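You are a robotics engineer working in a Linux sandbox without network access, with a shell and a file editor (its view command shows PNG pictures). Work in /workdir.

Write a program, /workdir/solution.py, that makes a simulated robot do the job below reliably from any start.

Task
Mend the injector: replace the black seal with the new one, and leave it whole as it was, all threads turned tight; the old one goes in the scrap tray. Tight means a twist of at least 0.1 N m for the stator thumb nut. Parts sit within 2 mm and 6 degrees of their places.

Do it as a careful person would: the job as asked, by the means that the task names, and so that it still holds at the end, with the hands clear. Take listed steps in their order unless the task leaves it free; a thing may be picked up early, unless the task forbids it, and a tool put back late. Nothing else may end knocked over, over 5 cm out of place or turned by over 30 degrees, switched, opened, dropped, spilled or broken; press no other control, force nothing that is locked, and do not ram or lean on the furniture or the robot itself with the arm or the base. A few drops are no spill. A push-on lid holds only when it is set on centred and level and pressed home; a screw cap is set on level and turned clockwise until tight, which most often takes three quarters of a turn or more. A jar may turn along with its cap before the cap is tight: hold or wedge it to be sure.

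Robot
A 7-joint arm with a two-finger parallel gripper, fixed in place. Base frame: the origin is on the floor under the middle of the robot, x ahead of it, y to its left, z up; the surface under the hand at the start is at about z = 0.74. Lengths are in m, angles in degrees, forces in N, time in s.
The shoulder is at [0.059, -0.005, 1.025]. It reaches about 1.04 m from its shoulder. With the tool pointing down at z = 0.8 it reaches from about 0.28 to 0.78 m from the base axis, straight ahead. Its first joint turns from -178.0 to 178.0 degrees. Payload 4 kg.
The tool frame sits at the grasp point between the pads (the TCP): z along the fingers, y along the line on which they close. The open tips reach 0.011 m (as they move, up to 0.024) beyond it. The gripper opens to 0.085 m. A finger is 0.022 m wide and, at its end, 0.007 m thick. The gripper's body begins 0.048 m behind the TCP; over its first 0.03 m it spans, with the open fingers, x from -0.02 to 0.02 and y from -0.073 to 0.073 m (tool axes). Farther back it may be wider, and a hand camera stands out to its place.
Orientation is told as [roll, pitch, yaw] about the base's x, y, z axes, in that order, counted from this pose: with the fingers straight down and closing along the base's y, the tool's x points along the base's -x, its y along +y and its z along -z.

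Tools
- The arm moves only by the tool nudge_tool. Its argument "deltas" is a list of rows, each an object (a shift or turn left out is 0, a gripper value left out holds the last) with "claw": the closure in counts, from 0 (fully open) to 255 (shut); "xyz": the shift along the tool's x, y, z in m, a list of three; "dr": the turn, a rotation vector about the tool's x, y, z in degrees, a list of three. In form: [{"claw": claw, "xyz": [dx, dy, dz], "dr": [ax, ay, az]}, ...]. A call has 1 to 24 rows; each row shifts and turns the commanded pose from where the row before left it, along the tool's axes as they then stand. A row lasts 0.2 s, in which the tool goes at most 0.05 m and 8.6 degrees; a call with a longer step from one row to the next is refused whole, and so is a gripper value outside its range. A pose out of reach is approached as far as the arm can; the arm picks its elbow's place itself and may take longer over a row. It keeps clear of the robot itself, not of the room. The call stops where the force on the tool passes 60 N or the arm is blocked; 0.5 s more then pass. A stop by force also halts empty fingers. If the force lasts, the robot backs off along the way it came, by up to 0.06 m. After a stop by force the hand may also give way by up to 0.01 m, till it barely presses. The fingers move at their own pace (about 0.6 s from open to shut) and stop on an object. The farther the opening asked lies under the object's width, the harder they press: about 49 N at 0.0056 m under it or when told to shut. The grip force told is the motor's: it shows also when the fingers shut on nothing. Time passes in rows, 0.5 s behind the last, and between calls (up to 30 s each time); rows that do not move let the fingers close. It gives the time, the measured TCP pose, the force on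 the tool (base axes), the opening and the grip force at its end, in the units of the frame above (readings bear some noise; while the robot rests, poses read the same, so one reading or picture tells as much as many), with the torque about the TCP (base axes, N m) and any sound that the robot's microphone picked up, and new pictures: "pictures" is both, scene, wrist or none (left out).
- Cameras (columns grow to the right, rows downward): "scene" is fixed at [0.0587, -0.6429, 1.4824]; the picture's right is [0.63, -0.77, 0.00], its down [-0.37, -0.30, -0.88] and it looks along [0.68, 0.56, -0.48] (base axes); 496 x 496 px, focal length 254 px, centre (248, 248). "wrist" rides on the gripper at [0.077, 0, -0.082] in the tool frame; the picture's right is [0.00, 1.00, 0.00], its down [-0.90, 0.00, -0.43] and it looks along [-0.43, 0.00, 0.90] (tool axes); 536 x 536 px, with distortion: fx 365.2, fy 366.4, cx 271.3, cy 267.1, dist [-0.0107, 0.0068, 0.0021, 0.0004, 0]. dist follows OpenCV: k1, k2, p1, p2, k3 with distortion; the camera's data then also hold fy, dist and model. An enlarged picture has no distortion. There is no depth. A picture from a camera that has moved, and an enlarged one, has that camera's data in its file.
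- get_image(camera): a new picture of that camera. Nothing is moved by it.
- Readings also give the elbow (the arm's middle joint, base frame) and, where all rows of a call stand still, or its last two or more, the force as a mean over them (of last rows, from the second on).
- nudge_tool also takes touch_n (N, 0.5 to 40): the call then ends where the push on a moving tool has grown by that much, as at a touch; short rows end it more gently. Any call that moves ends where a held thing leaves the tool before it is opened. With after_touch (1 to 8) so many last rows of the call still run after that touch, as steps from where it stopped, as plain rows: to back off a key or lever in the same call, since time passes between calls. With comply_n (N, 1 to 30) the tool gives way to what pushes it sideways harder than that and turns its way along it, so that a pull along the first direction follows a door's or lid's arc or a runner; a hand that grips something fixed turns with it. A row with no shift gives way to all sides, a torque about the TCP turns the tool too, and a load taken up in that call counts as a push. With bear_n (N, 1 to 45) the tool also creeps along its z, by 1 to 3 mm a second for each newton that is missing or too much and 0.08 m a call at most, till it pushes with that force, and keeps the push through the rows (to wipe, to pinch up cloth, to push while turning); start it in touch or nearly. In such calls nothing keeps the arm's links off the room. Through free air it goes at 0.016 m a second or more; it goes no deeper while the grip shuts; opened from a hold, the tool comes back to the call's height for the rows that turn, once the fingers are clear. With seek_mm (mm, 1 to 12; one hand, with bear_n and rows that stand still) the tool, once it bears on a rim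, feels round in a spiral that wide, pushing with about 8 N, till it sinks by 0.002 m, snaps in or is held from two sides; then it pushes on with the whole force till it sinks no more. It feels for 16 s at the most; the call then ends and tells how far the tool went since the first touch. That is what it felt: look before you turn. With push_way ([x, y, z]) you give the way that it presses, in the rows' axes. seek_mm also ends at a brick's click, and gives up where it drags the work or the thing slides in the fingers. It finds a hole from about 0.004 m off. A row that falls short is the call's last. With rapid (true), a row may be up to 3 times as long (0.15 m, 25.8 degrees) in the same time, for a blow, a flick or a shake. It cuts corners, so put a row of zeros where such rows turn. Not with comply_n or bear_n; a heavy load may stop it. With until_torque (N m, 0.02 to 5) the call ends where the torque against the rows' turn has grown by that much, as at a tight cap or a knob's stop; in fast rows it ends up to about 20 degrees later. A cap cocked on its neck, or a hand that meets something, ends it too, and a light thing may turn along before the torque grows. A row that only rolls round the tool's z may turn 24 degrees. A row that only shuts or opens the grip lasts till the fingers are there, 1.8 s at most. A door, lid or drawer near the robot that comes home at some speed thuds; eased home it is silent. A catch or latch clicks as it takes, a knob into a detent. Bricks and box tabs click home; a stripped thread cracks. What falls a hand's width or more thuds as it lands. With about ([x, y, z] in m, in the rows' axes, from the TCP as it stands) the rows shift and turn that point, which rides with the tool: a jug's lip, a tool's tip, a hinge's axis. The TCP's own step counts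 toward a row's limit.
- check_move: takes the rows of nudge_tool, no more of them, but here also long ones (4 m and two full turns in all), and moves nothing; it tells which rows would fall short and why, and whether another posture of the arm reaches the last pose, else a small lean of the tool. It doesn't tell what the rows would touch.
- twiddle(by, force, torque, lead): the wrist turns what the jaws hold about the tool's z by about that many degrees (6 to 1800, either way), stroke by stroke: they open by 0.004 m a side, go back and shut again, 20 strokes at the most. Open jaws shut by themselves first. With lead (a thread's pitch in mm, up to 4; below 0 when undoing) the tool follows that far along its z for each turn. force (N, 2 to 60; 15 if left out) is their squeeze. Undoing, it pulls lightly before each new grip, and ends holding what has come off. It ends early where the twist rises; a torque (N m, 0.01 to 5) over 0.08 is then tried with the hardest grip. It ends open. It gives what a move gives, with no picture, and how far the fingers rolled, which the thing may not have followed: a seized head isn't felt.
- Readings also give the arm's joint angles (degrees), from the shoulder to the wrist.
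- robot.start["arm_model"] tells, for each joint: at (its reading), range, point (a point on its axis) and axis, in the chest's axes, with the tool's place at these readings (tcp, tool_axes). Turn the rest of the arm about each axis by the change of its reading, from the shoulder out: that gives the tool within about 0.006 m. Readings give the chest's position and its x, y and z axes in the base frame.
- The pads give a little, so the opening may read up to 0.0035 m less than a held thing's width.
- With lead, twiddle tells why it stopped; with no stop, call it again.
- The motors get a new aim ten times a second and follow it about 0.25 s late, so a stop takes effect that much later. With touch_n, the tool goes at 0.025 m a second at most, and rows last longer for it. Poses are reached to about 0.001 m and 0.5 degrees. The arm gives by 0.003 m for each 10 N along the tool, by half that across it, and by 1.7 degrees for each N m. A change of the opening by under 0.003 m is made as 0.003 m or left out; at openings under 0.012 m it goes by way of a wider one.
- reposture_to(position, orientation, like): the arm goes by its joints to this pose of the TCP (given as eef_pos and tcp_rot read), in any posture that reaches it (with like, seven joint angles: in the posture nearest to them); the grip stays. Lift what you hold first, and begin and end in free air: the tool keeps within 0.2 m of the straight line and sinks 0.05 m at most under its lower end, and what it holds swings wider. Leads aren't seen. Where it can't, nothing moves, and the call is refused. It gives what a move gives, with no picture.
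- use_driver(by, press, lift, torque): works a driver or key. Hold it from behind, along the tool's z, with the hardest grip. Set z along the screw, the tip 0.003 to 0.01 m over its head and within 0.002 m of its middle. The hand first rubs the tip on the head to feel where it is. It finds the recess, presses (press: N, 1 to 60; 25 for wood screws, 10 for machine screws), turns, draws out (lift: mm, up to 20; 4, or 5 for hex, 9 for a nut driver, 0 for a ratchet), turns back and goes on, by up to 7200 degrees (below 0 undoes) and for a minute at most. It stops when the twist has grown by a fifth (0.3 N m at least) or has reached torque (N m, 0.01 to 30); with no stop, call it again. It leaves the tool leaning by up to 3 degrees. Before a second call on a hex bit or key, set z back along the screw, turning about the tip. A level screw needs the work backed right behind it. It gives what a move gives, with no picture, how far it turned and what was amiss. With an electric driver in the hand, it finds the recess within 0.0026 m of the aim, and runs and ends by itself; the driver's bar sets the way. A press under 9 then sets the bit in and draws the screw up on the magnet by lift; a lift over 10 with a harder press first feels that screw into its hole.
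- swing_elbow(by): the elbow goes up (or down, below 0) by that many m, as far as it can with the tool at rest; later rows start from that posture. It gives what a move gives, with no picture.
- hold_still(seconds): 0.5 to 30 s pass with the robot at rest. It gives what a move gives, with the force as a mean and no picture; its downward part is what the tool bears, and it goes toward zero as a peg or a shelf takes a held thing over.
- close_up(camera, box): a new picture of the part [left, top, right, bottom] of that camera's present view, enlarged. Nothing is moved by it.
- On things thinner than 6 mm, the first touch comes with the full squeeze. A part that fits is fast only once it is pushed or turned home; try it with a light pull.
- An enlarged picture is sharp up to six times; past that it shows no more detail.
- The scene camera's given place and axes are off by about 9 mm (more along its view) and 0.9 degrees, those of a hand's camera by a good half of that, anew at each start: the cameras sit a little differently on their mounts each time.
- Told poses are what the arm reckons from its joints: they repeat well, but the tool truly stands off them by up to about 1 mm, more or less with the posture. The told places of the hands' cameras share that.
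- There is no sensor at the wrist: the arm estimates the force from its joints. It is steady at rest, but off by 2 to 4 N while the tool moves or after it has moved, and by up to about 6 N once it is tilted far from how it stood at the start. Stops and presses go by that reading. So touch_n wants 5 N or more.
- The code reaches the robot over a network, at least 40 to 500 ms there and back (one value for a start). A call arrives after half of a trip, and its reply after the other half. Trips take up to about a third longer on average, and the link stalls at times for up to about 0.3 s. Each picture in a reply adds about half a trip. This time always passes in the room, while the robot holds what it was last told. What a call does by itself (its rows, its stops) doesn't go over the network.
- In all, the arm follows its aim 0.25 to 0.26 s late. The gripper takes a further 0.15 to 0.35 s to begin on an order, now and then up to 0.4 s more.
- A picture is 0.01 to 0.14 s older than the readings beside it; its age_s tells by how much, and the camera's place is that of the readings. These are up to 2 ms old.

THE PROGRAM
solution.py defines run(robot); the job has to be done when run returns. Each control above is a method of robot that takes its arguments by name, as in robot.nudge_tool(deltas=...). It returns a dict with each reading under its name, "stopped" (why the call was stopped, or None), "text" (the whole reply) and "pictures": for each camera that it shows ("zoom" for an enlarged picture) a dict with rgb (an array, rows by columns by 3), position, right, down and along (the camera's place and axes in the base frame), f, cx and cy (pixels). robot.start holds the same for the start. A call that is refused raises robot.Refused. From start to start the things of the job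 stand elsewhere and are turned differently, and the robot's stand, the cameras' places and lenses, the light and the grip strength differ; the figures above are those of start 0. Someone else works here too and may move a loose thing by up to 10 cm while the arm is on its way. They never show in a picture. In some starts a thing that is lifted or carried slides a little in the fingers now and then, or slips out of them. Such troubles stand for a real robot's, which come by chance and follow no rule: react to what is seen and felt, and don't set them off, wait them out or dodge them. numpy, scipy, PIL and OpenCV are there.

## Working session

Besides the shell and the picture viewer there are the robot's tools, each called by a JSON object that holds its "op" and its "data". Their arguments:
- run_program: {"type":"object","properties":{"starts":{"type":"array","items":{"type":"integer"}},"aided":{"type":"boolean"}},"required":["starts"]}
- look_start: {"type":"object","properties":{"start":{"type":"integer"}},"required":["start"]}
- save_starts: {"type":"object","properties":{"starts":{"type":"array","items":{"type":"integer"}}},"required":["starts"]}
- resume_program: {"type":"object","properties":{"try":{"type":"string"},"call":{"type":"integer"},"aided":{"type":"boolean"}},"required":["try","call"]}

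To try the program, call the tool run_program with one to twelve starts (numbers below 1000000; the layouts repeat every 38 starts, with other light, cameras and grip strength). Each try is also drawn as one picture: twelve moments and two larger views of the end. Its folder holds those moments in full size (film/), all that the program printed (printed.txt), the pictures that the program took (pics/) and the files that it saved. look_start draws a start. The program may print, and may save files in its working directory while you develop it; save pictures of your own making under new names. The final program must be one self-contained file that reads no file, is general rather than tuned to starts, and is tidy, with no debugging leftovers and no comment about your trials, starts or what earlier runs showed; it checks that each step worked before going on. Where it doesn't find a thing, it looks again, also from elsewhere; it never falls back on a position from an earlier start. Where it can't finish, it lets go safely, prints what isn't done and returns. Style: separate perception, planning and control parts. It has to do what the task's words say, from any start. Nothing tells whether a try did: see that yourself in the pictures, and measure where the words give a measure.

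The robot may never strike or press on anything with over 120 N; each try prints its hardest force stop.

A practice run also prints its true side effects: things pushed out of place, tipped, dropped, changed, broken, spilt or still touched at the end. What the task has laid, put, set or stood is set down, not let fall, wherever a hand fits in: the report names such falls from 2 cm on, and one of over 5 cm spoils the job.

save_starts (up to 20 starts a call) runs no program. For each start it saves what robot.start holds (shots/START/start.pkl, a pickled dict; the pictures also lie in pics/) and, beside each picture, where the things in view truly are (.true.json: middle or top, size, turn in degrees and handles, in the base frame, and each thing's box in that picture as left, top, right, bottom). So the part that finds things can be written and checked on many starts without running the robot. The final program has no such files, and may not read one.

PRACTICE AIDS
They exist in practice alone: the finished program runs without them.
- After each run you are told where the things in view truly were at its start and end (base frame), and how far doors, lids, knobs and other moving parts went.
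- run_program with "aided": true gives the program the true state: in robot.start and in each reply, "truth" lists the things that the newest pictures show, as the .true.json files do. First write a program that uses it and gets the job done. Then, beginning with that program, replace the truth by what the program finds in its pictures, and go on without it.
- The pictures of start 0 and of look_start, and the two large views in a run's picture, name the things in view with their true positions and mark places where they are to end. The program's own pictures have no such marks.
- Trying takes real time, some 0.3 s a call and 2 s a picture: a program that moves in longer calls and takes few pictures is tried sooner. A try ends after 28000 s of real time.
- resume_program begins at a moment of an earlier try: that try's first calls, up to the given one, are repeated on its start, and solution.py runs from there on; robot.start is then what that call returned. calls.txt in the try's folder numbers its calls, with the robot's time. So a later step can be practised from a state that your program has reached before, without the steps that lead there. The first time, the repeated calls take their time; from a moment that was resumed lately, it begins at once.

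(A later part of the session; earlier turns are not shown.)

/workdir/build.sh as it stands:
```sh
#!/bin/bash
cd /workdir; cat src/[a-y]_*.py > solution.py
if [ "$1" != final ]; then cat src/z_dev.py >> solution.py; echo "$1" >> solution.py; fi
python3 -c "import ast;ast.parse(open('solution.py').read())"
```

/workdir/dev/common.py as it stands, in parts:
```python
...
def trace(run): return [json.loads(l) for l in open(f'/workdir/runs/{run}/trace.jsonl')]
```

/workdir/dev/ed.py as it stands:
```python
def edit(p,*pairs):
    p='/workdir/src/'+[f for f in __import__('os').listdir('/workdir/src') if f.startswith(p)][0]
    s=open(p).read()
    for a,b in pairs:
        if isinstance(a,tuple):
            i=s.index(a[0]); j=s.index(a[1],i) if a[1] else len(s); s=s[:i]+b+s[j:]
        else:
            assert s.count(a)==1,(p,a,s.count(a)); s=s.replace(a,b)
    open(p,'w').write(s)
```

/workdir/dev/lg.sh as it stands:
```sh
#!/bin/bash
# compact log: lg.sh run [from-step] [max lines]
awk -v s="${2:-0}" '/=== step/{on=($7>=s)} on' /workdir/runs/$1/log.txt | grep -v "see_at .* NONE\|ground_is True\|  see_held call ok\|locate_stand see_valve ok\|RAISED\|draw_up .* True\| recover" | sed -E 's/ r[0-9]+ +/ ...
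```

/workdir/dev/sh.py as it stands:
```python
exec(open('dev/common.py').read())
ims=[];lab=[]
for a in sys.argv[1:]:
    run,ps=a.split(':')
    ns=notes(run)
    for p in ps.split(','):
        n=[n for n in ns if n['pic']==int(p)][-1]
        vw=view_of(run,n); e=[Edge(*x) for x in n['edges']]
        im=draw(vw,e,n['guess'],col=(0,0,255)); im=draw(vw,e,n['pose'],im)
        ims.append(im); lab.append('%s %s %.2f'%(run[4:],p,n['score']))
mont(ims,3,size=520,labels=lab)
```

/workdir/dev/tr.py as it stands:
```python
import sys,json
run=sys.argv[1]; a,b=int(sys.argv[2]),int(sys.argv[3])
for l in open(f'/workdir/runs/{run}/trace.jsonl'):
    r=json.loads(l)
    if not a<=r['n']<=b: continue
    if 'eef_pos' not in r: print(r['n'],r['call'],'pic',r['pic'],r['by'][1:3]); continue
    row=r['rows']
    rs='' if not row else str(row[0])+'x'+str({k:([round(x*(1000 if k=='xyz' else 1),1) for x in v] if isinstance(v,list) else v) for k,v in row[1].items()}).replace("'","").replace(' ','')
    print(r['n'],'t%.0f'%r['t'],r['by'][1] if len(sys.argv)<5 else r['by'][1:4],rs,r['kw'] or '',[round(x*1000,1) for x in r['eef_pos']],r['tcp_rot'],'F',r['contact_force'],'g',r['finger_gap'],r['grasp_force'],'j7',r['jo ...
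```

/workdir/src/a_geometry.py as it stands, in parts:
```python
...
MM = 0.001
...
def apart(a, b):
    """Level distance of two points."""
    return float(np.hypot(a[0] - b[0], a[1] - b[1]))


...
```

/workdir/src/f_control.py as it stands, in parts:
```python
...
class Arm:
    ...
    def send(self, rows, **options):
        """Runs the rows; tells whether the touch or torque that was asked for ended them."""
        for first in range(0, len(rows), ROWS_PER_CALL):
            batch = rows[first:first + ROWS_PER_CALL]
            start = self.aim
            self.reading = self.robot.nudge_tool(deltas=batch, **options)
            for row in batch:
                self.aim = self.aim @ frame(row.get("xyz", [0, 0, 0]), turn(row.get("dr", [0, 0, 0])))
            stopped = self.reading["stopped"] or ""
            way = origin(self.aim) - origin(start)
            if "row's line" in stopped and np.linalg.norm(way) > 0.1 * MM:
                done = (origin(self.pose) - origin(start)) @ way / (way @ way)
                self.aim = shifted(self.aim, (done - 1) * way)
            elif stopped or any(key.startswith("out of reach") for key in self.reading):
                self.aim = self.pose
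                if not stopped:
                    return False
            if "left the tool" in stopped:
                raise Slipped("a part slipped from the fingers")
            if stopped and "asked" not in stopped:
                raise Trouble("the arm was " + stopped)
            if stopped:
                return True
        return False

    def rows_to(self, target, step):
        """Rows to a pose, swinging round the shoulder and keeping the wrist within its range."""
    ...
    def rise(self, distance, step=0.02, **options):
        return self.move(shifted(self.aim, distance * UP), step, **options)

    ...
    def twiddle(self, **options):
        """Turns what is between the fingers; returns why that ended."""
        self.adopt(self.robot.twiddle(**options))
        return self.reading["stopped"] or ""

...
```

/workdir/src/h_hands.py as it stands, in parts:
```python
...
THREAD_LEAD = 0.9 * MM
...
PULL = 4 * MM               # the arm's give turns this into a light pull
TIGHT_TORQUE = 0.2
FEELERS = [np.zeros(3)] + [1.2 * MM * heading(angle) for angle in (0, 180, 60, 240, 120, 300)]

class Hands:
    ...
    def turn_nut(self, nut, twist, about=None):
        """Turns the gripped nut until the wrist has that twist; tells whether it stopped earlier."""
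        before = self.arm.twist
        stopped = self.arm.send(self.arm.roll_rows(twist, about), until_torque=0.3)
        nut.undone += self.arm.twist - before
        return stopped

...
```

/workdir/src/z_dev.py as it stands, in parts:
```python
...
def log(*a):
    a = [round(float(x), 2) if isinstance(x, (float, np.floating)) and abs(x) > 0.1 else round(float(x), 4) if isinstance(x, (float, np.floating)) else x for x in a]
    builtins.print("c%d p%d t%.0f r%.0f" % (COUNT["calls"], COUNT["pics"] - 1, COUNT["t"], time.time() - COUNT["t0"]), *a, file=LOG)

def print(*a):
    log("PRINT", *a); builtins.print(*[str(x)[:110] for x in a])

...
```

View /workdir/dev/a.png

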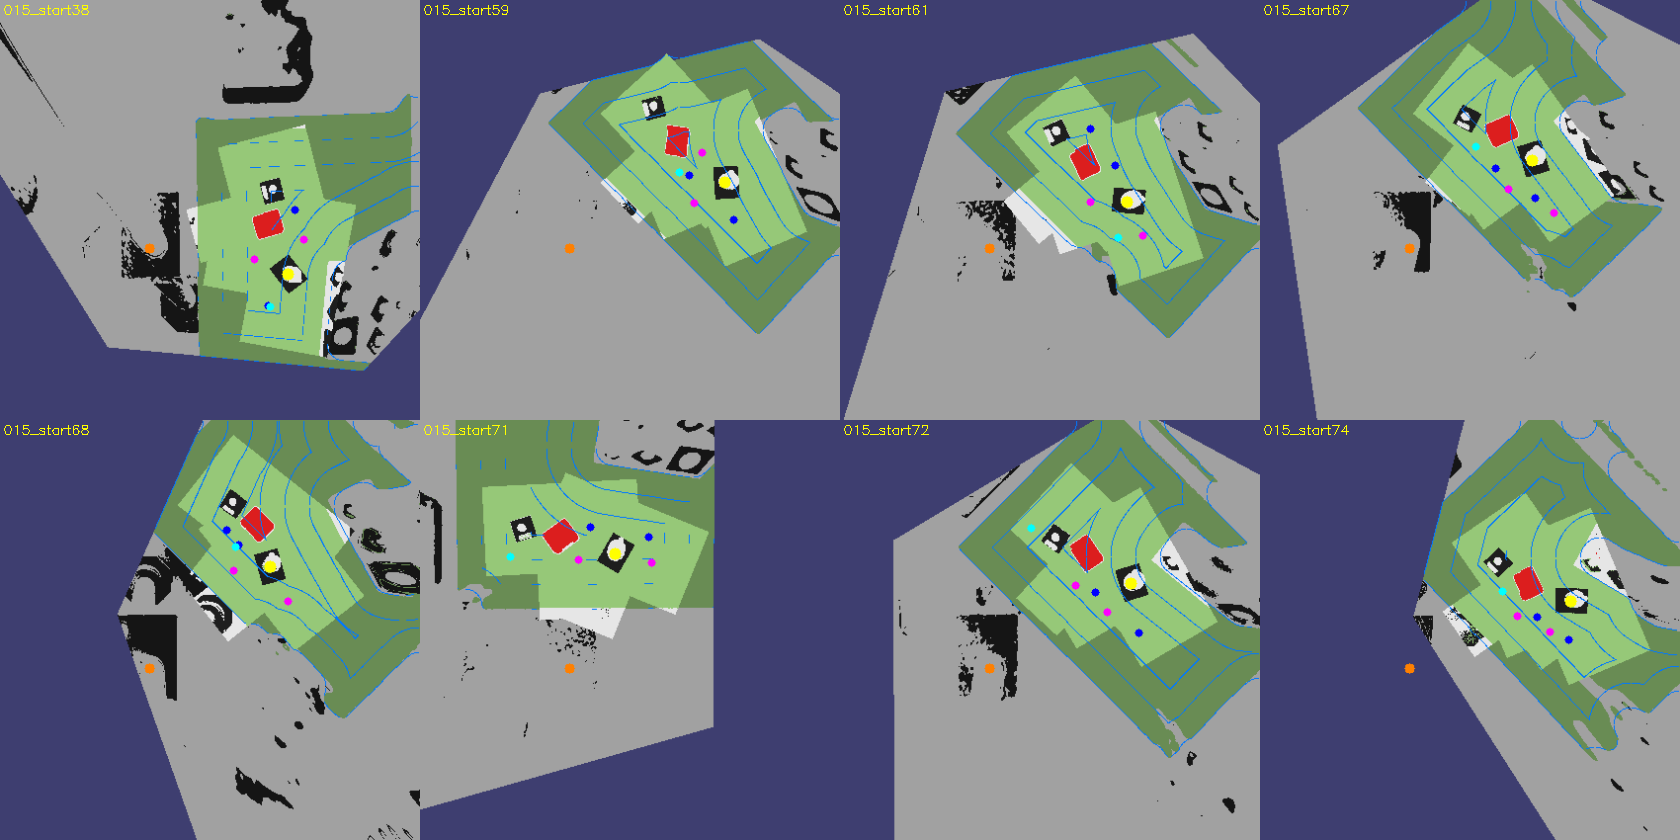

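```bash
cd /workdir; cat > dev/tight.py <<'EOF'
exec(open('dev/common.py').read())
for run in sys.argv[1:]:
    tr=trace(run); out=[]; last=None
    for r in tr:
        if r.get('truth'): last=r['truth']
    for i,r in enumerate(tr):
        if r['call']=='twiddle' and r.get('stopped'):
            out.append('%s:%s'%(r['n'],'OK' if 'rose to the torque' in r['stopped'] else r['stopped'][:40]))
    xs=[]
    for i,r in enumerate(tr):
        if 'start_thread' in r['by'] and 'start_thread' not in tr[i-1]['by']:
            q=[x for x in tr[:i] if x.get('truth') and 'see_held' in x['by']]
            if not q: continue
            p=np.array(r['eef_pos']); n=min([t for t in q[-1]['truth'] if 'nut' in t['name']],key=lambda t:apart(t['centre'],p))
            later=[t for x in tr[i:] for t in (x.get('truth') or []) if 'nut' in t['name'] and apart(t['centre'],p)<0.005]
            if later: xs.append((int((n['yaw']-later[-1]['yaw'])%360),later[-1]['centre'][2]))
    print(run,xs,out)
EOF
python3 dev/tight.py 015_start{38,59,61,67,68,71,72}; grep -m3 twiddle runs/015_start38/trace.jsonl | cut -c1-700
```

```text
015_start38 [(54, 0.846), (47, 0.846)] ['326:OK', '378:OK', '395:OK']
015_start59 [(55, 0.846), (49, 0.846)] ['351:OK', '407:OK', '420:OK']
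015_start61 [(49, 0.846), (22, 0.846)] ['322:OK', '366:OK', '376:OK']
015_start67 [(41, 0.846), (36, 0.846)] ['303:OK', '350:OK', '360:OK']
015_start68 [(41, 0.846), (57, 0.846)] ['339:OK', '456:OK', '472:OK']
015_start71 [(41, 0.846), (51, 0.846)] ['330:OK', '380:OK', '391:OK']
015_start72 [(42, 0.846), (31, 0.846)] ['326:OK', '375:OK', '387:OK']
{"stopped": "the twist at the wrist rose to the torque asked for", "t": 672.1, "eef_pos": [0.6044, -0.0909, 0.8644], "tcp_rot": [0.0, -0.2, 166.7], "contact_force": [-0.7, 0.2, -0.6], "mean force": [-0.81, 0.13, -0.55], "wrist_torque": [-0.09, -0.08, 0.01], "finger_gap": 0.0257, "grasp_force": 0.0, "joint angles": [-27.0, 47.0, -33.0, 77.8, 26.4, 63.1, -22.9], "fingers rolled": 109.0, "strokes": 3, "n": 326, "call": "twiddle", "kw": {"by": 1080, "torque": 0.2, "lead": 0.9}, "rows": null, "pic": null, "by": ["twiddle", "screw_home", "screw_on", "go", "attempt", "run", "run"], "real": 1386.8}
{"stopped": "the twist at the wrist rose to the torque asked for", "t": 821.6, "eef_pos": [0.6305, -0.1239, 0.8646], "tcp_rot": [0.1, -0.3, 137.6], "contact_force": [-0.8, -0.1, -1.2], "mean force": [-0.8, -0.01, -1.23], "wrist_torque": [-0.1, -0.17, -0.02], "finger_gap": 0.0245, "grasp_force": 0.0, "joint angles": [-24.9, 49.2, -25.7, 69.6, 21.0, 65.9, -44.0], "fingers rolled": 72.0, "strokes": 3, "n": 378, "call": "twiddle", "kw": {"by": 1080, "torque": 0.2, "lead": 0.9}, "rows": null, "pic": null, "by": ["twiddle", "screw_home", "screw_on", "go", "attempt", "run", "run"], "real": 1665.3}
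{"stopped": "the twist at the wrist rose to the torque asked for", "t": 851.0, "eef_pos": [0.6039, -0.091, 0.8645], "tcp_rot": [-0.1, 0.1, -150.0], "contact_force": [-1.4, -1.2, 0.3], "mean force": [-1.44, -1.21, 0.31], "wrist_torque": [0.06, -0.21, 0.05], "finger_gap": 0.0257, "grasp_force": 0.0, "joint angles": [-39.8, 60.9, -68.3, 77.4, 56.0, 77.8, 1.8], "fingers rolled": 18.0, "strokes": 2, "n": 395, "call": "twiddle", "kw": {"by": 1080, "torque": 0.2, "lead": 0.9}, "rows": null, "pic": null, "by": ["twiddle", "screw_home", "screw_on", "go", "attempt", "run", "run"], "real": 1710.4}
```

```bash
cd /workdir; cat > solution.py <<'EOF'
import numpy as np
def run(robot):
    def show(tag, r):
        p = robot.get_image(camera="wrist")
        print(tag, (r.get("stopped") or "")[:60], r.get("fingers rolled"), r.get("strokes"), r.get("sound"), r["wrist_torque"],
              [(t["centre"], t["yaw"]) for t in p["truth"] if "nut" in t["name"]])
    show("start", robot.start)
    for tq in (0.1, 0.15, 0.2, 0.2, 0.25, 0.3, 0.3, 0.4, 0.5, 0.7):
        show(tq, robot.twiddle(by=180, torque=tq, lead=0.9))
EOF
python3 dev/tr.py 015_start61 362 367 | cut -c1-220; sed -n 360,368p runs/015_start61/calls.txt | cut -c1-120
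```

```text
362 t789 turn_nut 13x{dr:[0.0,0.0,23.1]} {'until_torque': 0.3} [635.6, 183.1, 863.4] [0.0, 0.0, 47.7] F [0.1, -1.9, -0.4] g 0.0165 44.7 j7 -119.9  
363 t795 regrip_nut 16x{xyz:[0.0,0.0,0.0]}  [636.3, 183.0, 864.6] [0.0, 0.2, -12.0] F [1.5, 0.2, -0.4] g 0.0167 44.7 j7 120.1  
364 t800 turn_nut 13x{dr:[0.0,0.0,23.1]} {'until_torque': 0.3} [636.2, 183.7, 863.9] [0.1, -0.2, 47.6] F [-0.2, 0.6, -0.6] g 0.0167 44.9 j7 -119.3  
365 t804 screw_home 10x{claw:180}  [636.6, 183.0, 864.7] [0.1, -0.1, -102.4] F [0.8, -0.2, -0.2] g 0.0253 0.1 j7 30.4  
366 t820 screw_home  {'by': 1080, 'torque': 0.2, 'lead': 0.9} [635.4, 183.1, 864.6] [-0.2, -0.2, -121.2] F [0.1, -0.4, -0.5] g 0.0244 0.1 j7 15.1 the twist at the wrist rose to the torque asked for 
367 t821 move 4x{xyz:[-0.0,-0.0,-3.7],dr:[0.0,-0.0,0.0]}  [635.5, 182.7, 879.6] [-0.1, -0.2, -121.2] F [1.8, -1.4, -0.6] g 0.0244 0.1 j7 15.8  
360 776.6 s nudge_tool
361 783.5 s nudge_tool
362 788.6 s nudge_tool
363 795.2 s nudge_tool
364 800.3 s nudge_tool
365 804.2 s nudge_tool
366 819.7 s twiddle
367 821.2 s nudge_tool
368 822.0 s nudge_tool
```

{"op": "resume_program", "data": {"try": "015_start61", "call": 366, "aided": true}}

```text
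start 61: the program ran to its end; ended at 981 s after 21 calls; force stops 0; side effects: none; picture: runs/016_start61/film.png
truly, at the start (base frame, m): valve stand middle [0.615, 0.185, 0.791], turned -5.0 degrees; new seal middle [0.326, 0.461, 0.759], turned -65.0 degrees; stator ring middle [0.615, 0.185, 0.811], turned -5.0 degrees; stator head middle [0.615, 0.185, 0.827], turned -5.0 degrees; stator thumb nut middle [0.594, 0.187, 0.846], turned -5.0 degrees; stator thumb nut middle [0.636, 0.183, 0.846], turned -5.0 degrees; scrap top [0.442, 0.336, 0.744], turned -65.0 degrees; scrap tray middle [0.442, 0.336, 0.754], turned -65.0 degrees; seal board middle [0.326, 0.461, 0.747], turned -65.0 degrees
truly, at the end (base frame, m): valve stand middle [0.615, 0.185, 0.791], turned -5.0 degrees; stator ring middle [0.614, 0.185, 0.811], turned -5.0 degrees; stator head middle [0.615, 0.185, 0.827], turned -6.0 degrees; stator thumb nut middle [0.594, 0.187, 0.846], turned -168.0 degrees; stator thumb nut middle [0.636, 0.183, 0.846], turned 179.0 degrees; black seal middle [0.445, 0.342, 0.748], turned 42.0 degrees; scrap top [0.443, 0.338, 0.744], turned -65.0 degrees; scrap tray middle [0.443, 0.338, 0.754], turned -65.0 degrees; valve leaflet middle [0.91, 0.383, 0.873], turned -59.0 degrees; seal board middle [0.326, 0.461, 0.747], turned -65.0 degrees
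start the twist at the wrist rose to the torque asked for 55.0 2 None [0.1, -0.02, 0.02] [([0.594, 0.187, 0.846], -168.0), ([0.636, 0.183, 0.846], -144.0)]
0.1 the twist at the wrist rose to the torque asked for 1.0 2 None [0.22, -0.1, -0.06] [([0.594, 0.187, 0.846], -168.0), ([0.636, 0.183, 0.846], -145.0)]
0.15 the twist at the wrist rose to the torque asked for 2.0 2 None [0.18, 0.02, -0.01] [([0.594, 0.187, 0.846], -168.0), ([0.636, 0.183, 0.846], -149.0)]
0.2 the twist at the wrist rose to the torque asked for 1.0 2 None [-0.07, 0.09, -0.03] [([0.594, 0.187, 0.846], -168.0), ([0.636, 0.183, 0.846], -155.0)]
0.2 the twist at the wrist rose to the torque asked for 2.0 2 None [0.22, -0.19, 0.05] [([0.594, 0.187, 0.846], -168.0), ([0.636, 0.183, 0.846], -159.0)]
0.25 the twist at the wrist rose to the torque asked for 2.0 2 None [0.06, 0.01, 0.11] [([0.594, 0.187, 0.846], -168.0), ([0.636, 0.183, 0.846], -165.0)]
0.3 the twist at the wrist rose to the torque asked for 1.0 2 None [0.21, 0.07, -0.04] [([0.594, 0.187, 0.846], -168.0), ([0.636, 0.183, 0.846], -171.0)]
0.3  180.0 2 None [0.11, 0.12, 0.02] [([0.594, 0.187, 0.846], -168.0), ([0.636, 0.183, 0.846], -175.0)]
0.4  180.0 4 None [0.18, -0.02, 0.14] [([0.594, 0.187, 0.846], -168.0), ([0.636, 0.183, 0.846], -178.0)]
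0.5  180.0 3 None [0.24, -0.03, 0.01] [([0.594, 0.187, 0.846], -168.0), ([0.636, 0.183, 0.846], -179.0)]
0.7  180.0 3 None [0.31, 0.02, -0.1] [([0.594, 0.187, 0.846], -168.0), ([0.636, 0.183, 0.846], 179.0)]
```

```bash
cd /workdir; cat > dev/e1.py <<'EOF'
exec(open('dev/ed.py').read())
edit('h_',
('''TIGHT_TORQUE = 0.2
''','''TIGHT_TORQUE = 0.2          # has to be felt for a nut to count as tight
LAST_TORQUE = 0.3           # about where the pads slip on the knurl
'''),
('''            if stopped:
                break
        arm.rise(0.015, 0.005)
''','''            if stopped:
                arm.twiddle(by=60, torque=LAST_TORQUE, lead=THREAD_LEAD / MM)
                break
        arm.rise(0.015, 0.005)
'''),
('''until_torque=0.3)''','''until_torque=LAST_TORQUE)'''))
EOF
python3 dev/e1.py; ./build.sh ""
```

```text
(no output)
```

{"op": "run_program", "data": {"starts": [74,78,80,82,84,85,87,89,91,92,93,94], "aided": true}}

```text
start 74: the program ran to its end; ended at 1130 s after 512 calls; force stops 0; side effects: none; picture: runs/017_start74/film.png
truly, at the start (base frame, m): valve stand middle [0.71, 0.267, 0.791], turned -2.0 degrees; new seal middle [0.416, 0.423, 0.759], turned -47.0 degrees; stator ring middle [0.71, 0.267, 0.811], turned -2.0 degrees; stator head middle [0.71, 0.267, 0.827], turned -2.0 degrees; stator thumb nut middle [0.689, 0.268, 0.846], turned -2.0 degrees; stator thumb nut middle [0.731, 0.266, 0.846], turned -2.0 degrees; scrap top [0.538, 0.334, 0.744], turned 115.0 degrees; seal board middle [0.416, 0.423, 0.747], turned -47.0 degrees; scrap tray middle [0.538, 0.334, 0.754], turned 115.0 degrees
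truly, at the end (base frame, m): valve stand middle [0.71, 0.267, 0.791], turned -2.0 degrees; stator ring middle [0.71, 0.267, 0.811], turned -3.0 degrees; stator head middle [0.71, 0.266, 0.827], turned -2.0 degrees; stator thumb nut middle [0.689, 0.268, 0.845], turned -174.0 degrees; stator thumb nut middle [0.731, 0.266, 0.846], turned -154.0 degrees; black seal middle [0.54, 0.339, 0.748], turned 35.0 degrees; scrap top [0.541, 0.336, 0.744], turned 115.0 degrees; scrap tray middle [0.541, 0.336, 0.754], turned 115.0 degrees; seal board middle [0.416, 0.423, 0.747], turned -47.0 degrees
Trouble: a part slipped from the fingers
Trouble: the stator ring did not go on
The injector is mended.

start 78: the program ran to its end; ended at 912 s after 409 calls; force stops 0; side effects: none; picture: runs/017_start78/film.png
truly, at the start (base frame, m): valve stand middle [0.626, 0.189, 0.791], turned -50.0 degrees; new seal middle [0.365, 0.547, 0.759], turned -39.0 degrees; stator ring middle [0.626, 0.189, 0.811], turned -50.0 degrees; stator head middle [0.626, 0.189, 0.827], turned -50.0 degrees; scrap top [0.531, 0.405, 0.744], turned 179.0 degrees
truly, at the end (base frame, m): valve stand middle [0.626, 0.189, 0.791], turned -50.0 degrees; stator ring middle [0.626, 0.189, 0.811], turned -49.0 degrees; stator head middle [0.626, 0.188, 0.827], turned -50.0 degrees; stator thumb nut middle [0.613, 0.205, 0.846], turned 135.0 degrees; stator thumb nut middle [0.639, 0.172, 0.846], turned 149.0 degrees; black seal middle [0.538, 0.398, 0.748], turned 40.0 degrees; scrap top [0.532, 0.406, 0.744], turned 179.0 degrees; scrap tray middle [0.532, 0.406, 0.754], turned 179.0 degrees
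Trouble: the stator head is not where it was
The injector is mended.

start 80: the program ran to its end; ended at 1111 s after 412 calls; force stops 0; side effects: none; picture: runs/017_start80/film.png
truly, at the start (base frame, m): valve stand middle [0.226, 0.603, 0.791], turned -51.0 degrees; new seal middle [-0.134, 0.532, 0.759], turned -25.0 degrees; stator head middle [0.226, 0.603, 0.827], turned -51.0 degrees; stator thumb nut middle [0.213, 0.619, 0.846], turned -51.0 degrees; stator thumb nut middle [0.239, 0.587, 0.846], turned -51.0 degrees; scrap top [0.004, 0.503, 0.744], turned -3.0 degrees
truly, at the end (base frame, m): valve stand middle [0.226, 0.603, 0.791], turned -51.0 degrees; stator ring middle [0.226, 0.603, 0.811], turned -52.0 degrees; stator head middle [0.226, 0.603, 0.827], turned -51.0 degrees; stator thumb nut middle [0.213, 0.619, 0.846], turned 153.0 degrees; stator thumb nut middle [0.239, 0.587, 0.846], turned 153.0 degrees; black seal middle [0.01, 0.506, 0.748], turned -84.0 degrees; scrap top [0.003, 0.504, 0.744], turned -3.0 degrees; scrap tray middle [0.003, 0.504, 0.754], turned -3.0 degrees; seal board middle [-0.134, 0.532, 0.747], turned -25.0 degrees
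Trouble: the fingers missed the stator head
The injector is mended.

start 82: the program ran to its end; ended at 861 s after 399 calls; force stops 0; side effects: none; picture: runs/017_start82/film.png
truly, at the start (base frame, m): valve stand middle [0.518, 0.266, 0.791], turned -61.0 degrees; new seal middle [0.272, 0.52, 0.759], turned -45.0 degrees; stator ring middle [0.518, 0.266, 0.811], turned -61.0 degrees; stator head middle [0.518, 0.266, 0.827], turned -61.0 degrees; stator thumb nut middle [0.508, 0.284, 0.846], turned -61.0 degrees; stator thumb nut middle [0.529, 0.247, 0.846], turned -61.0 degrees; scrap top [0.471, 0.454, 0.744], turned 37.0 degrees; seal board middle [0.272, 0.52, 0.747], turned -45.0 degrees; scrap tray middle [0.471, 0.454, 0.754], turned 37.0 degrees
truly, at the end (base frame, m): valve stand middle [0.518, 0.266, 0.791], turned -61.0 degrees; stator ring middle [0.519, 0.266, 0.811], turned -60.0 degrees; stator head middle [0.519, 0.266, 0.827], turned -60.0 degrees; stator thumb nut middle [0.508, 0.284, 0.846], turned 141.0 degrees; stator thumb nut middle [0.529, 0.247, 0.846], turned 146.0 degrees; black seal middle [0.469, 0.465, 0.748], turned -131.0 degrees; scrap top [0.47, 0.455, 0.744], turned 37.0 degrees; scrap tray middle [0.47, 0.455, 0.754], turned 37.0 degrees; seal board middle [0.272, 0.52, 0.747], turned -45.0 degrees
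The injector is mended.

start 84: the program ran to its end; ended at 890 s after 394 calls; force stops 0; side effects: none; picture: runs/017_start84/film.png
truly, at the start (base frame, m): valve stand middle [0.587, 0.348, 0.791], turned -9.0 degrees; new seal middle [0.234, 0.569, 0.759], turned -35.0 degrees; stator ring middle [0.587, 0.348, 0.811], turned -9.0 degrees; stator head middle [0.587, 0.348, 0.827], turned -9.0 degrees; stator thumb nut middle [0.566, 0.351, 0.846], turned -9.0 degrees; stator thumb nut middle [0.607, 0.344, 0.846], turned -9.0 degrees; scrap top [0.363, 0.479, 0.744], turned -53.0 degrees; scrap tray middle [0.363, 0.479, 0.754], turned -53.0 degrees; seal board middle [0.234, 0.569, 0.747], turned -35.0 degrees
truly, at the end (base frame, m): valve stand middle [0.587, 0.348, 0.791], turned -9.0 degrees; stator ring middle [0.586, 0.348, 0.811], turned -8.0 degrees; stator head middle [0.586, 0.347, 0.827], turned -10.0 degrees; stator thumb nut middle [0.566, 0.351, 0.846], turned -169.0 degrees; stator thumb nut middle [0.607, 0.344, 0.846], turned -159.0 degrees; black seal middle [0.364, 0.485, 0.748], turned 57.0 degrees; scrap top [0.364, 0.48, 0.744], turned -53.0 degrees; scrap tray middle [0.364, 0.48, 0.754], turned -53.0 degrees
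The injector is mended.

start 85: the program ran to its end; ended at 1008 s after 416 calls; force stops 0; side effects: none; picture: runs/017_start85/film.png
truly, at the start (base frame, m): valve stand middle [0.649, 0.239, 0.791], turned -84.0 degrees; new seal middle [0.436, 0.53, 0.759], turned -29.0 degrees; stator ring middle [0.649, 0.239, 0.811], turned -84.0 degrees; stator head middle [0.649, 0.239, 0.827], turned -84.0 degrees; stator thumb nut middle [0.647, 0.26, 0.846], turned -84.0 degrees; stator thumb nut middle [0.652, 0.218, 0.846], turned -84.0 degrees; scrap top [0.539, 0.454, 0.744], turned -128.0 degrees; scrap tray middle [0.539, 0.454, 0.754], turned -128.0 degrees
truly, at the end (base frame, m): valve stand middle [0.649, 0.239, 0.791], turned -84.0 degrees; stator ring middle [0.649, 0.239, 0.811], turned -85.0 degrees; stator head middle [0.649, 0.239, 0.827], turned -85.0 degrees; stator thumb nut middle [0.647, 0.26, 0.846], turned 103.0 degrees; stator thumb nut middle [0.652, 0.218, 0.846], turned 121.0 degrees; black seal middle [0.539, 0.457, 0.748], turned -136.0 degrees; scrap top [0.54, 0.455, 0.744], turned -128.0 degrees; scrap tray middle [0.54, 0.455, 0.754], turned -128.0 degrees
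The injector is mended.

start 87: the program ran to its end; ended at 1257 s after 481 calls; force stops 0; side effects: none; picture: runs/017_start87/film.png
truly, at the start (base frame, m): valve stand middle [0.635, 0.309, 0.791], turned -78.0 degrees; new seal middle [0.235, 0.544, 0.759], turned -73.0 degrees; stator ring middle [0.635, 0.309, 0.811], turned -78.0 degrees; stator head middle [0.635, 0.309, 0.827], turned -78.0 degrees; stator thumb nut middle [0.631, 0.33, 0.846], turned -78.0 degrees; stator thumb nut middle [0.64, 0.289, 0.846], turned -78.0 degrees; scrap top [0.392, 0.457, 0.744], turned -23.0 degrees; scrap tray middle [0.392, 0.457, 0.754], turned -23.0 degrees; seal board middle [0.235, 0.544, 0.747], turned -73.0 degrees
truly, at the end (base frame, m): valve stand middle [0.635, 0.309, 0.791], turned -78.0 degrees; stator ring middle [0.636, 0.309, 0.811], turned -79.0 degrees; stator head middle [0.635, 0.309, 0.827], turned -79.0 degrees; stator thumb nut middle [0.631, 0.33, 0.846], turned 107.0 degrees; stator thumb nut middle [0.64, 0.289, 0.846], turned 132.0 degrees; black seal middle [0.397, 0.461, 0.748], turned -126.0 degrees; scrap top [0.393, 0.458, 0.744], turned -23.0 degrees; scrap tray middle [0.393, 0.458, 0.754], turned -23.0 degrees
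Trouble: the new seal did not go on
The injector is mended.

start 89: the program ran to its end; ended at 899 s after 409 calls; force stops 0; side effects: none; picture: runs/017_start89/film.png
truly, at the start (base frame, m): valve stand middle [0.53, 0.16, 0.791], turned -112.0 degrees; new seal middle [0.306, 0.544, 0.759], turned -15.0 degrees; stator ring middle [0.53, 0.16, 0.811], turned -112.0 degrees; stator head middle [0.53, 0.16, 0.827], turned -112.0 degrees; stator thumb nut middle [0.537, 0.179, 0.846], turned -112.0 degrees; stator thumb nut middle [0.522, 0.14, 0.846], turned -112.0 degrees; scrap top [0.446, 0.409, 0.744], turned 36.0 degrees
truly, at the end (base frame, m): valve stand middle [0.529, 0.159, 0.791], turned -112.0 degrees; stator ring middle [0.53, 0.159, 0.811], turned -113.0 degrees; stator head middle [0.529, 0.159, 0.827], turned -113.0 degrees; stator thumb nut middle [0.537, 0.179, 0.846], turned 79.0 degrees; stator thumb nut middle [0.521, 0.14, 0.846], turned 85.0 degrees; black seal middle [0.452, 0.415, 0.748], turned -133.0 degrees; scrap top [0.446, 0.409, 0.744], turned 36.0 degrees; scrap tray middle [0.446, 0.409, 0.754], turned 36.0 degrees
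The injector is mended.

start 91: the program ran to its end; ended at 950 s after 373 calls; force stops 0; side effects: none; picture: runs/017_start91/film.png
truly, at the start (base frame, m): valve stand middle [0.66, 0.233, 0.791], turned -64.0 degrees; new seal middle [0.455, 0.5, 0.759], turned -73.0 degrees; stator ring middle [0.66, 0.233, 0.811], turned -64.0 degrees; stator head middle [0.66, 0.233, 0.827], turned -64.0 degrees; stator thumb nut middle [0.651, 0.252, 0.846], turned -64.0 degrees; stator thumb nut middle [0.669, 0.214, 0.846], turned -64.0 degrees; scrap top [0.58, 0.399, 0.744], turned -102.0 degrees; seal board middle [0.455, 0.5, 0.747], turned -73.0 degrees
truly, at the end (base frame, m): valve stand middle [0.66, 0.233, 0.791], turned -63.0 degrees; stator ring middle [0.66, 0.233, 0.811], turned -65.0 degrees; stator head middle [0.66, 0.233, 0.827], turned -65.0 degrees; stator thumb nut middle [0.651, 0.252, 0.846], turned 140.0 degrees; stator thumb nut middle [0.669, 0.214, 0.846], turned 144.0 degrees; black seal middle [0.576, 0.406, 0.748], turned 39.0 degrees; scrap top [0.581, 0.4, 0.744], turned -102.0 degrees; scrap tray middle [0.581, 0.4, 0.754], turned -102.0 degrees; seal board middle [0.455, 0.5, 0.747], turned -73.0 degrees
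The injector is mended.

start 92: the program ran to its end; ended at 1060 s after 427 calls; force stops 0; side effects: none; picture: runs/017_start92/film.png
truly, at the start (base frame, m): valve stand middle [0.574, 0.319, 0.791], turned -55.0 degrees; new seal middle [0.332, 0.56, 0.759], turned -66.0 degrees; stator ring middle [0.574, 0.319, 0.811], turned -55.0 degrees; stator head middle [0.574, 0.319, 0.827], turned -55.0 degrees; stator thumb nut middle [0.562, 0.336, 0.846], turned -55.0 degrees; stator thumb nut middle [0.586, 0.301, 0.846], turned -55.0 degrees; scrap top [0.45, 0.476, 0.744], turned -159.0 degrees
truly, at the end (base frame, m): valve stand middle [0.574, 0.319, 0.791], turned -55.0 degrees; stator ring middle [0.574, 0.319, 0.811], turned -55.0 degrees; stator head middle [0.574, 0.318, 0.827], turned -54.0 degrees; stator thumb nut middle [0.562, 0.336, 0.846], turned 169.0 degrees; stator thumb nut middle [0.586, 0.301, 0.846], turned 166.0 degrees; black seal middle [0.456, 0.475, 0.748], turned 50.0 degrees; scrap top [0.45, 0.477, 0.744], turned -159.0 degrees; scrap tray middle [0.45, 0.477, 0.754], turned -159.0 degrees; seal board middle [0.332, 0.56, 0.747], turned -66.0 degrees
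Trouble: the valve had to be found again
Trouble: a part slipped from the fingers
Trouble: the stator head is not where it was
The injector is mended.

start 93: the program ran to its end; ended at 948 s after 394 calls; force stops 0; side effects: none; picture: runs/017_start93/film.png
truly, at the start (base frame, m): valve stand middle [0.669, 0.257, 0.791], turned -80.0 degrees; new seal middle [0.406, 0.511, 0.759], turned -34.0 degrees; stator ring middle [0.669, 0.257, 0.811], turned -80.0 degrees; stator head middle [0.669, 0.257, 0.827], turned -80.0 degrees; scrap top [0.547, 0.424, 0.744], turned 142.0 degrees
truly, at the end (base frame, m): valve stand middle [0.669, 0.257, 0.791], turned -80.0 degrees; stator ring middle [0.67, 0.257, 0.811], turned -80.0 degrees; stator head middle [0.669, 0.258, 0.827], turned -81.0 degrees; stator thumb nut middle [0.666, 0.278, 0.846], turned 105.0 degrees; stator thumb nut middle [0.673, 0.236, 0.846], turned 109.0 degrees; black seal middle [0.551, 0.434, 0.748], turned -138.0 degrees; scrap top [0.548, 0.425, 0.744], turned 142.0 degrees; scrap tray middle [0.548, 0.425, 0.754], turned 142.0 degrees
Trouble: the stator head is not where it was
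The injector is mended.

start 94: the program ran to its end; ended at 973 s after 383 calls; force stops 0; side effects: none; picture: runs/017_start94/film.png
truly, at the start (base frame, m): valve stand middle [0.547, 0.328, 0.791], turned -92.0 degrees; new seal middle [0.279, 0.546, 0.759], turned -26.0 degrees; stator ring middle [0.547, 0.328, 0.811], turned -92.0 degrees; stator head middle [0.547, 0.328, 0.827], turned -92.0 degrees; stator thumb nut middle [0.547, 0.349, 0.846], turned -92.0 degrees; stator thumb nut middle [0.546, 0.307, 0.846], turned -92.0 degrees; scrap top [0.404, 0.431, 0.744], turned 132.0 degrees; scrap tray middle [0.404, 0.431, 0.754], turned 132.0 degrees; seal board middle [0.279, 0.546, 0.747], turned -26.0 degrees
truly, at the end (base frame, m): valve stand middle [0.547, 0.327, 0.791], turned -92.0 degrees; stator ring middle [0.547, 0.327, 0.811], turned -90.0 degrees; stator head middle [0.547, 0.327, 0.827], turned -92.0 degrees; stator thumb nut middle [0.548, 0.348, 0.846], turned 108.0 degrees; stator thumb nut middle [0.546, 0.307, 0.846], turned 113.0 degrees; black seal middle [0.408, 0.428, 0.748], turned -128.0 degrees; scrap top [0.404, 0.432, 0.744], turned 132.0 degrees; scrap tray middle [0.404, 0.432, 0.754], turned 132.0 degrees; seal board middle [0.279, 0.546, 0.747], turned -26.0 degrees
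The injector is mended.
```

```bash
cd /workdir; python3 dev/tight.py 017_start{74,78,80,82,84,85,87,89,91,92,93,94} | cut -c1-200; cat > dev/ctx.sh <<'EOF'
#!/bin/bash
# ctx.sh run before after
grep -v "see_at .* NONE\|ground_is True\|RAISED\|draw_up .* True\| recover\|see_held .* True\|=== step" /workdir/runs/$1/log.txt | grep -B${2:-4} -A${3:-4} "PRINT Trouble" | sed -E 's/ r[0-9]+ +/ /; s/ +/ /g; s/\[ /[/g; s/ \]/]/g; s/thumb nut/nut/; s/array//g' | cut -c1-150
EOF
chmod +x dev/ctx.sh; for s in 80 87 92; do echo "#### $s"; dev/ctx.sh 017_start$s 5 5; done
```

```text
017_start74 [(69, 0.845), (47, 0.846)] ['448:OK', '449:OK', '493:OK', '494:OK', '506:OK', '507:OK']
017_start78 [(58, 0.846), (43, 0.846)] ['341:OK', '342:OK', '391:OK', '392:OK', '403:OK', '404:OK']
017_start80 [(51, 0.846), (50, 0.846)] ['349:OK', '350:OK', '394:OK', '395:OK', '406:OK', '407:OK']
017_start82 [(62, 0.846), (53, 0.846)] ['327:OK', '328:OK', '382:OK', '383:OK', '393:OK', '394:OK']
017_start84 [(56, 0.846), (50, 0.846)] ['320:OK', '321:OK', '376:OK', '377:OK', '388:OK']
017_start85 [(59, 0.846), (57, 0.846)] ['349:OK', '350:OK', '395:OK', '396:OK', '410:OK', '411:OK']
017_start87 [(61, 0.846), (50, 0.846)] ['411:OK', '412:OK', '464:OK', '465:OK', '475:OK']
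017_start89 [(62, 0.846), (61, 0.846)] ['341:OK', '342:OK', '390:OK', '403:OK', '404:OK']
017_start91 [(55, 0.846), (49, 0.846)] ['303:OK', '304:OK', '354:OK', '355:OK', '367:OK']
017_start92 [(64, 0.846), (52, 0.846)] ['359:OK', '409:OK', '410:OK', '421:OK', '422:OK']
017_start93 [(61, 0.846), (55, 0.846)] ['326:OK', '327:OK', '376:OK', '377:OK', '388:OK']
017_start94 [(57, 0.846), (50, 0.846)] ['313:OK', '314:OK', '358:OK', '359:OK', '377:OK']
#### 80
c251 p40 t581 sits put_on ok 0.89 [0.92 0.98] d [-0.35 0.38 -0.27] yaw -6.0 tilt 0.1
c251 p40 t581 sits stator ring True
c253 p41 t584 see_loose see_closely ok 0.9 [1. 1. 1. 1. 1. 1. 1. 1. 0.] d [-0.23 0.04 -0.74] yaw 0.9 tilt 0.0
c253 p41 t584 find stator head [352.8 495.89 742.26] tilt 0 az 0
c256 p42 t592 see_loose pick_up ok 0.88 [1. 1. 0.79 0.71 0.87 0.98 1. 0.32 0.97] d [0.14 -0.26 0.37] yaw -0.7 tilt 0.0
c261 p42 t602 PRINT Trouble: the fingers missed the stator head
c266 p43 t613 see_loose see_closely ok 0.87 [1. 1. 1. 1. 1. 0.97 1. 1. 0.81] d [27.06 -18.13 0.4] yaw 0.8 tilt 0.0
c266 p43 t613 find stator head [346.53 463.65 742.4] tilt 0 az 0
c269 p44 t623 see_loose pick_up ok 0.88 [1. 1. 0.86 0.79 0.87 0.98 0.93 0.35 0.96] d [-0.05 0.24 0.46] yaw -0.5 tilt 0.0
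c278 p45 t638 see_held draw_up ok 0.83 [1. 1. 1. 1. 0.53 0.63 0.39 0.44 0.95] d [0.44 0.81 0.58] yaw 0.8 tilt 0.8
c278 p45 t638 pick_up stator head held [0.55 0.09 21.86] lean 0.7
#### 87
c236 p38 t594 see_held insert ok 0.64 [1. 0.76 0.65 0.77] d [0.19 -0.03 -0.02] yaw 0.0 tilt 0.1
c248 p39 t610 see_held insert ok 0.65 [1. 0.77 0.64 0.76] d [-0.14 -0.01 0.08] yaw 0.0 tilt 0.1
c254 p39 t620 insert new seal False held [0.19 0.13 16.62] lean 0.3 miss [0.2 -1.49 10.09]
c261 p41 t637 see_held set_down ok 0.65 [1. 0.69 0.73 1.] d [0.08 0.13 -0.25] yaw 0.1 tilt 0.1
c267 p41 t648 set_down new seal [656.96 159.09 740.] tilt 0 az -0
c267 p41 t648 PRINT Trouble: the new seal did not go on
c271 p42 t658 see_loose see_closely ok 0.9 [1. 1. 1. 0.98] d [1.98 -0.33 1.23] yaw 0.1 tilt 0.0
c271 p42 t658 find new seal [658.93 158.72 741.23] tilt 0 az 0
c274 p43 t665 see_loose pick_up ok 0.89 [1. 1. 1. 0.88] d [-0.3 -0.22 1.29] yaw -0.0 tilt 0.0
c282 p44 t679 see_held draw_up ok 0.69 [1. 0.7 0.75 1.] d [0.13 0.38 0.15] yaw 0.4 tilt 0.1
c282 p44 t679 pick_up new seal held [0.02 0.15 23.76] lean 0.3
#### 92
c217 p37 t486 see_held draw_up ok 0.67 [0.9 0.85 0.59 0.89 1.] d [0.41 -0.06 -0.02] yaw 1.8 tilt 0.6
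c217 p37 t486 pick_up stator ring held [-0.28 0.07 22.75] lean 0.7
c219 p38 t488 locate_stand see_valve NONE 0.82 [0.36 0.36 0.43 0.38 0.87 0.94 0.25] d [-0.13 -0.05 0.] yaw -0.8 tilt 0.0
c222 p39 t492 find_slab valve's plate [572. 318. 740.]
c224 p40 t495 locate_stand see_valve ok 0.76 [1. 1. 1. 0.39 0.75 0.5 0.64] d [-0.11 0.52 0.] yaw -3.5 tilt 0.0
c224 p40 t495 PRINT Trouble: the valve had to be found again
c228 p41 t500 locate_stand see_valve ok 0.82 [0.29 0.5 0.4 0.41 0.94 0.36 1.] d [-0.21 -0.14 0.] yaw 0.9 tilt 0.0
c228 p41 t500 see_valve [572.94 318.81 801.99] -54.42
c231 p42 t505 see_held insert ok 0.73 [0.87 0.89 0.59 0.79 1.] d [-0.14 0.18 -0.11] yaw -0.1 tilt 0.2
c239 p42 t516 insert stator ring True held [-0.11 -0.08 22.86] lean 0.5 miss [-0.03 0.36 -0.15]
c242 p42 t520 press_home stator ring 
c245 p43 t523 sits put_on ok 0.88 [1. 0.95] d [-0.17 -0.33 0.26] yaw -6.0 tilt 0.2
c245 p43 t523 sits stator ring True
c247 p44 t526 see_loose see_closely ok 0.86 [1. 1. 1. 1. 0.78 0.91 1. 1. 0.] d [-0.29 -0.73 -0.03] yaw 0.7 tilt 0.0
c247 p44 t526 find stator head [446.92 235.65 742.97] tilt 0 az 0
c250 p45 t533 see_loose pick_up ok 0.85 [1. 1. 0.96 0.71 0.9 0.93 1. 0.61 1.] d [0.47 0.32 -0.08] yaw -0.7 tilt 0.0
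c265 p45 t552 PRINT Trouble: a part slipped from the fingers
c270 p46 t558 see_loose see_closely ok 0.86 [1. 1. 1. 1. 0.79 0.9 1. 1. 0.] d [-0.09 2.32 -0.28] yaw 0.8 tilt 0.0
c270 p46 t558 find stator head [449.22 237.23 742.72] tilt 0 az 0
c273 p47 t566 see_loose pick_up NONE 0.021 [0. 0. 0. 0. 0.02 0.03 0. 0.02 0.] d [-0.07 -4.09 0.2] yaw -7.4 tilt 0.0
c273 p47 t566 PRINT Trouble: the stator head is not where it was
c277 p48 t573 see_loose see_closely NONE 0.0571 [0. 0.25 0. 0.31 0.09 0.03 0. 0.03 0.] d [22.02 -27.35 0.03] yaw 3.2 tilt 0.0
c281 p50 t579 see_at find ok 0.9 [1. 1. 1. 1. 0.88 1. 1. 1. 0.] d [4.36 -8.65 -0.68] yaw 0.2 tilt 0.0
c283 p51 t584 see_loose see_closely ok 0.87 [1. 1. 1. 1. 0.84 0.89 1. 1. 0.] d [0.44 0.83 0.81] yaw 0.0 tilt 0.0
c283 p51 t584 find stator head [408.67 177.58 742.81] tilt 0 az 0
c286 p52 t590 see_loose pick_up ok 0.84 [1. 1. 0.93 0.82 0.95 0.92 1. 0.57 1.] d [0.12 0.69 -0.19] yaw -0.8 tilt 0.0
```

```bash
cd /workdir; dev/lg.sh 017_start87 6 44; python3 dev/tr.py 017_start80 256 262 | cut -c1-200; python3 dev/sh.py 017_start92:38,41,40 017_start87:32,33,34
```

```text
c167 p28 t480 === step 6 put on the new seal
c169 p29 t485 see_loose see_closely ok 0.9 [1. 1. 0.93 0.] d [-2.53 3.97 16.94] yaw -59.3 tilt 0.0
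c169 p29 t485 find new seal [235.54 544.48 756.94] tilt 0 az 0
c172 p30 t494 see_loose pick_up ok 0.9 [1. 1. 0.99 1.] d [-0.31 -0.03 16.63] yaw -0.1 tilt 0.0
c181 p31 t510 see_held draw_up ok 0.65 [1. 0.73 0.67 1.] d [-0.24 0.33 -0.18] yaw 0.3 tilt 1.4
c181 p31 t510 see_held new seal True held [0.16 0.06 20.65] lean 1.3
c181 p31 t510 pick_up new seal held [0.16 0.06 20.65] lean 1.3
c183 p32 t516 see_valve [635.71 309.37 802.79] -78.25
c186 p33 t522 see_held insert ok 0.59 [1. 0.75 0.65 0.83] d [0.03 0.1 3.84] yaw 0.4 tilt 1.0
c186 p33 t522 see_held new seal True held [0.28 0.17 16.82] lean 0.3
c198 p34 t539 see_held insert ok 0.65 [1. 0.79 0.64 0.8] d [0.03 0.07 0.06] yaw -0.0 tilt 0.2
c198 p34 t539 see_held new seal True held [0.34 0.2 16.76] lean 0.2
c207 p35 t552 see_held insert ok 0.65 [1. 0.76 0.66 0.84] d [-0.05 -0.16 0.15] yaw 0.2 tilt 0.1
c207 p35 t552 see_held new seal True held [0.18 0.16 16.61] lean 0.3
c219 p36 t569 see_held insert ok 0.64 [1. 0.75 0.67 0.79] d [0.07 0.07 -0.07] yaw -0.1 tilt 0.0
c219 p36 t569 see_held new seal True held [0.25 0.23 16.68] lean 0.3
c225 p37 t578 see_held insert ok 0.65 [1. 0.77 0.65 0.81] d [-0.15 -0.02 -0.01] yaw 0.0 tilt 0.1
c225 p37 t578 see_held new seal True held [0.23 0.08 16.69] lean 0.3
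c236 p38 t594 see_held insert ok 0.64 [1. 0.76 0.65 0.77] d [0.19 -0.03 -0.02] yaw 0.0 tilt 0.1
c236 p38 t594 see_held new seal True held [0.21 0.26 16.7] lean 0.3
c248 p39 t610 see_held insert ok 0.65 [1. 0.77 0.64 0.76] d [-0.14 -0.01 0.08] yaw 0.0 tilt 0.1
c248 p39 t610 see_held new seal True held [0.19 0.13 16.62] lean 0.3
c254 p39 t620 insert new seal False held [0.19 0.13 16.62] lean 0.3 miss [0.2 -1.49 10.09]
c261 p41 t637 see_held set_down ok 0.65 [1. 0.69 0.73 1.] d [0.08 0.13 -0.25] yaw 0.1 tilt 0.1
c261 p41 t637 see_held new seal True held [0.32 0.21 16.88] lean 0.2
c267 p41 t648 set_down new seal [656.96 159.09 740.] tilt 0 az -0
c267 p41 t648 PRINT Trouble: the new seal did not go on
c269 p41 t656 === step 6 put on the new seal
c271 p42 t658 see_loose see_closely ok 0.9 [1. 1. 1. 0.98] d [1.98 -0.33 1.23] yaw 0.1 tilt 0.0
c271 p42 t658 find new seal [658.93 158.72 741.23] tilt 0 az 0
c274 p43 t665 see_loose pick_up ok 0.89 [1. 1. 1. 0.88] d [-0.3 -0.22 1.29] yaw -0.0 tilt 0.0
c282 p44 t679 see_held draw_up ok 0.69 [1. 0.7 0.75 1.] d [0.13 0.38 0.15] yaw 0.4 tilt 0.1
c282 p44 t679 see_held new seal True held [0.02 0.15 23.76] lean 0.3
c282 p44 t679 pick_up new seal held [0.02 0.15 23.76] lean 0.3
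c284 p45 t682 see_valve [635.7 309.26 802.79] -78.25
c287 p46 t688 see_held insert ok 0.66 [1. 0.83 0.63 0.87] d [-0.02 -0.07 0.11] yaw -0.3 tilt 0.1
c287 p46 t688 see_held new seal True held [-0.05 0.13 23.66] lean 0.2
c289 p46 t692 insert new seal True held [-0.05 0.13 23.66] lean 0.2 miss [0.17 0.47 0.65]
c292 p46 t698 press_home new seal 
c295 p47 t701 sits put_on ok 0.86 [1. 1. 0.99] d [0.71 0.38 0.4] yaw -0.3 tilt 0.4
c295 p47 t701 sits new seal True
c295 p47 t701 === step 7 put on the stator ring
c297 p48 t705 see_loose see_closely ok 0.93 [1. 0.82 1. 1. 0.] d [0.61 0.83 0.63] yaw -0.8 tilt 0.0
c297 p48 t705 find stator ring [517.19 441.83 740.63] tilt 0 az 0
256 close_up pic 42 ['see_loose', 'pick_up']
257 t594 move 1x{xyz:[19.7,0.1,-0.0],dr:[-0.0,0.0,0.7],claw:48}  [352.4, 495.2, 814.6] [-0.3, 0.1, -156.9] F [0.3, -2.7, -1.3] g 0.0693 0.1 j7 -50.7  
258 t596 move 2x{xyz:[-0.0,0.0,15.8],dr:[0.0,-0.0,-0.0]} {'touch_n': 12} [352.5, 495.3, 783.2] [-0.3, 0.2, -156.9] F [0.6, -2.1, -0.2] g 0.0693 0.1 j7 -52.2  
259 t598 move 5x{xyz:[0.0,0.0,3.8],dr:[-0.0,0.0,-0.0]} {'touch_n': 9} [353.3, 495.8, 772.5] [0.1, 0.4, -157.1] F [-0.9, -0.7, 2.5] g 0.0693 0.6 j7 -52.7 stopped in row 5: the force on the tool changed
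260 t600 move 1x{xyz:[-0.4,-0.1,-0.6],dr:[0.0,-0.0,-0.0]}  [352.7, 495.4, 773.5] [0.0, 0.4, -157.1] F [0.2, -1.0, 1.8] g 0.0693 0.2 j7 -52.7  
261 t602 grip 1x{claw:255}  [352.8, 496.7, 779.5] [-0.5, 0.2, -156.8] F [1.6, -1.6, 12.0] g 0.0 37.1 j7 -51.9  
262 t604 recover  {'seconds': 1} [352.8, 496.7, 779.5] [-0.6, 0.2, -156.8] F [1.7, -1.5, 12.0] g 0.0 37.6 j7 -51.9  
```

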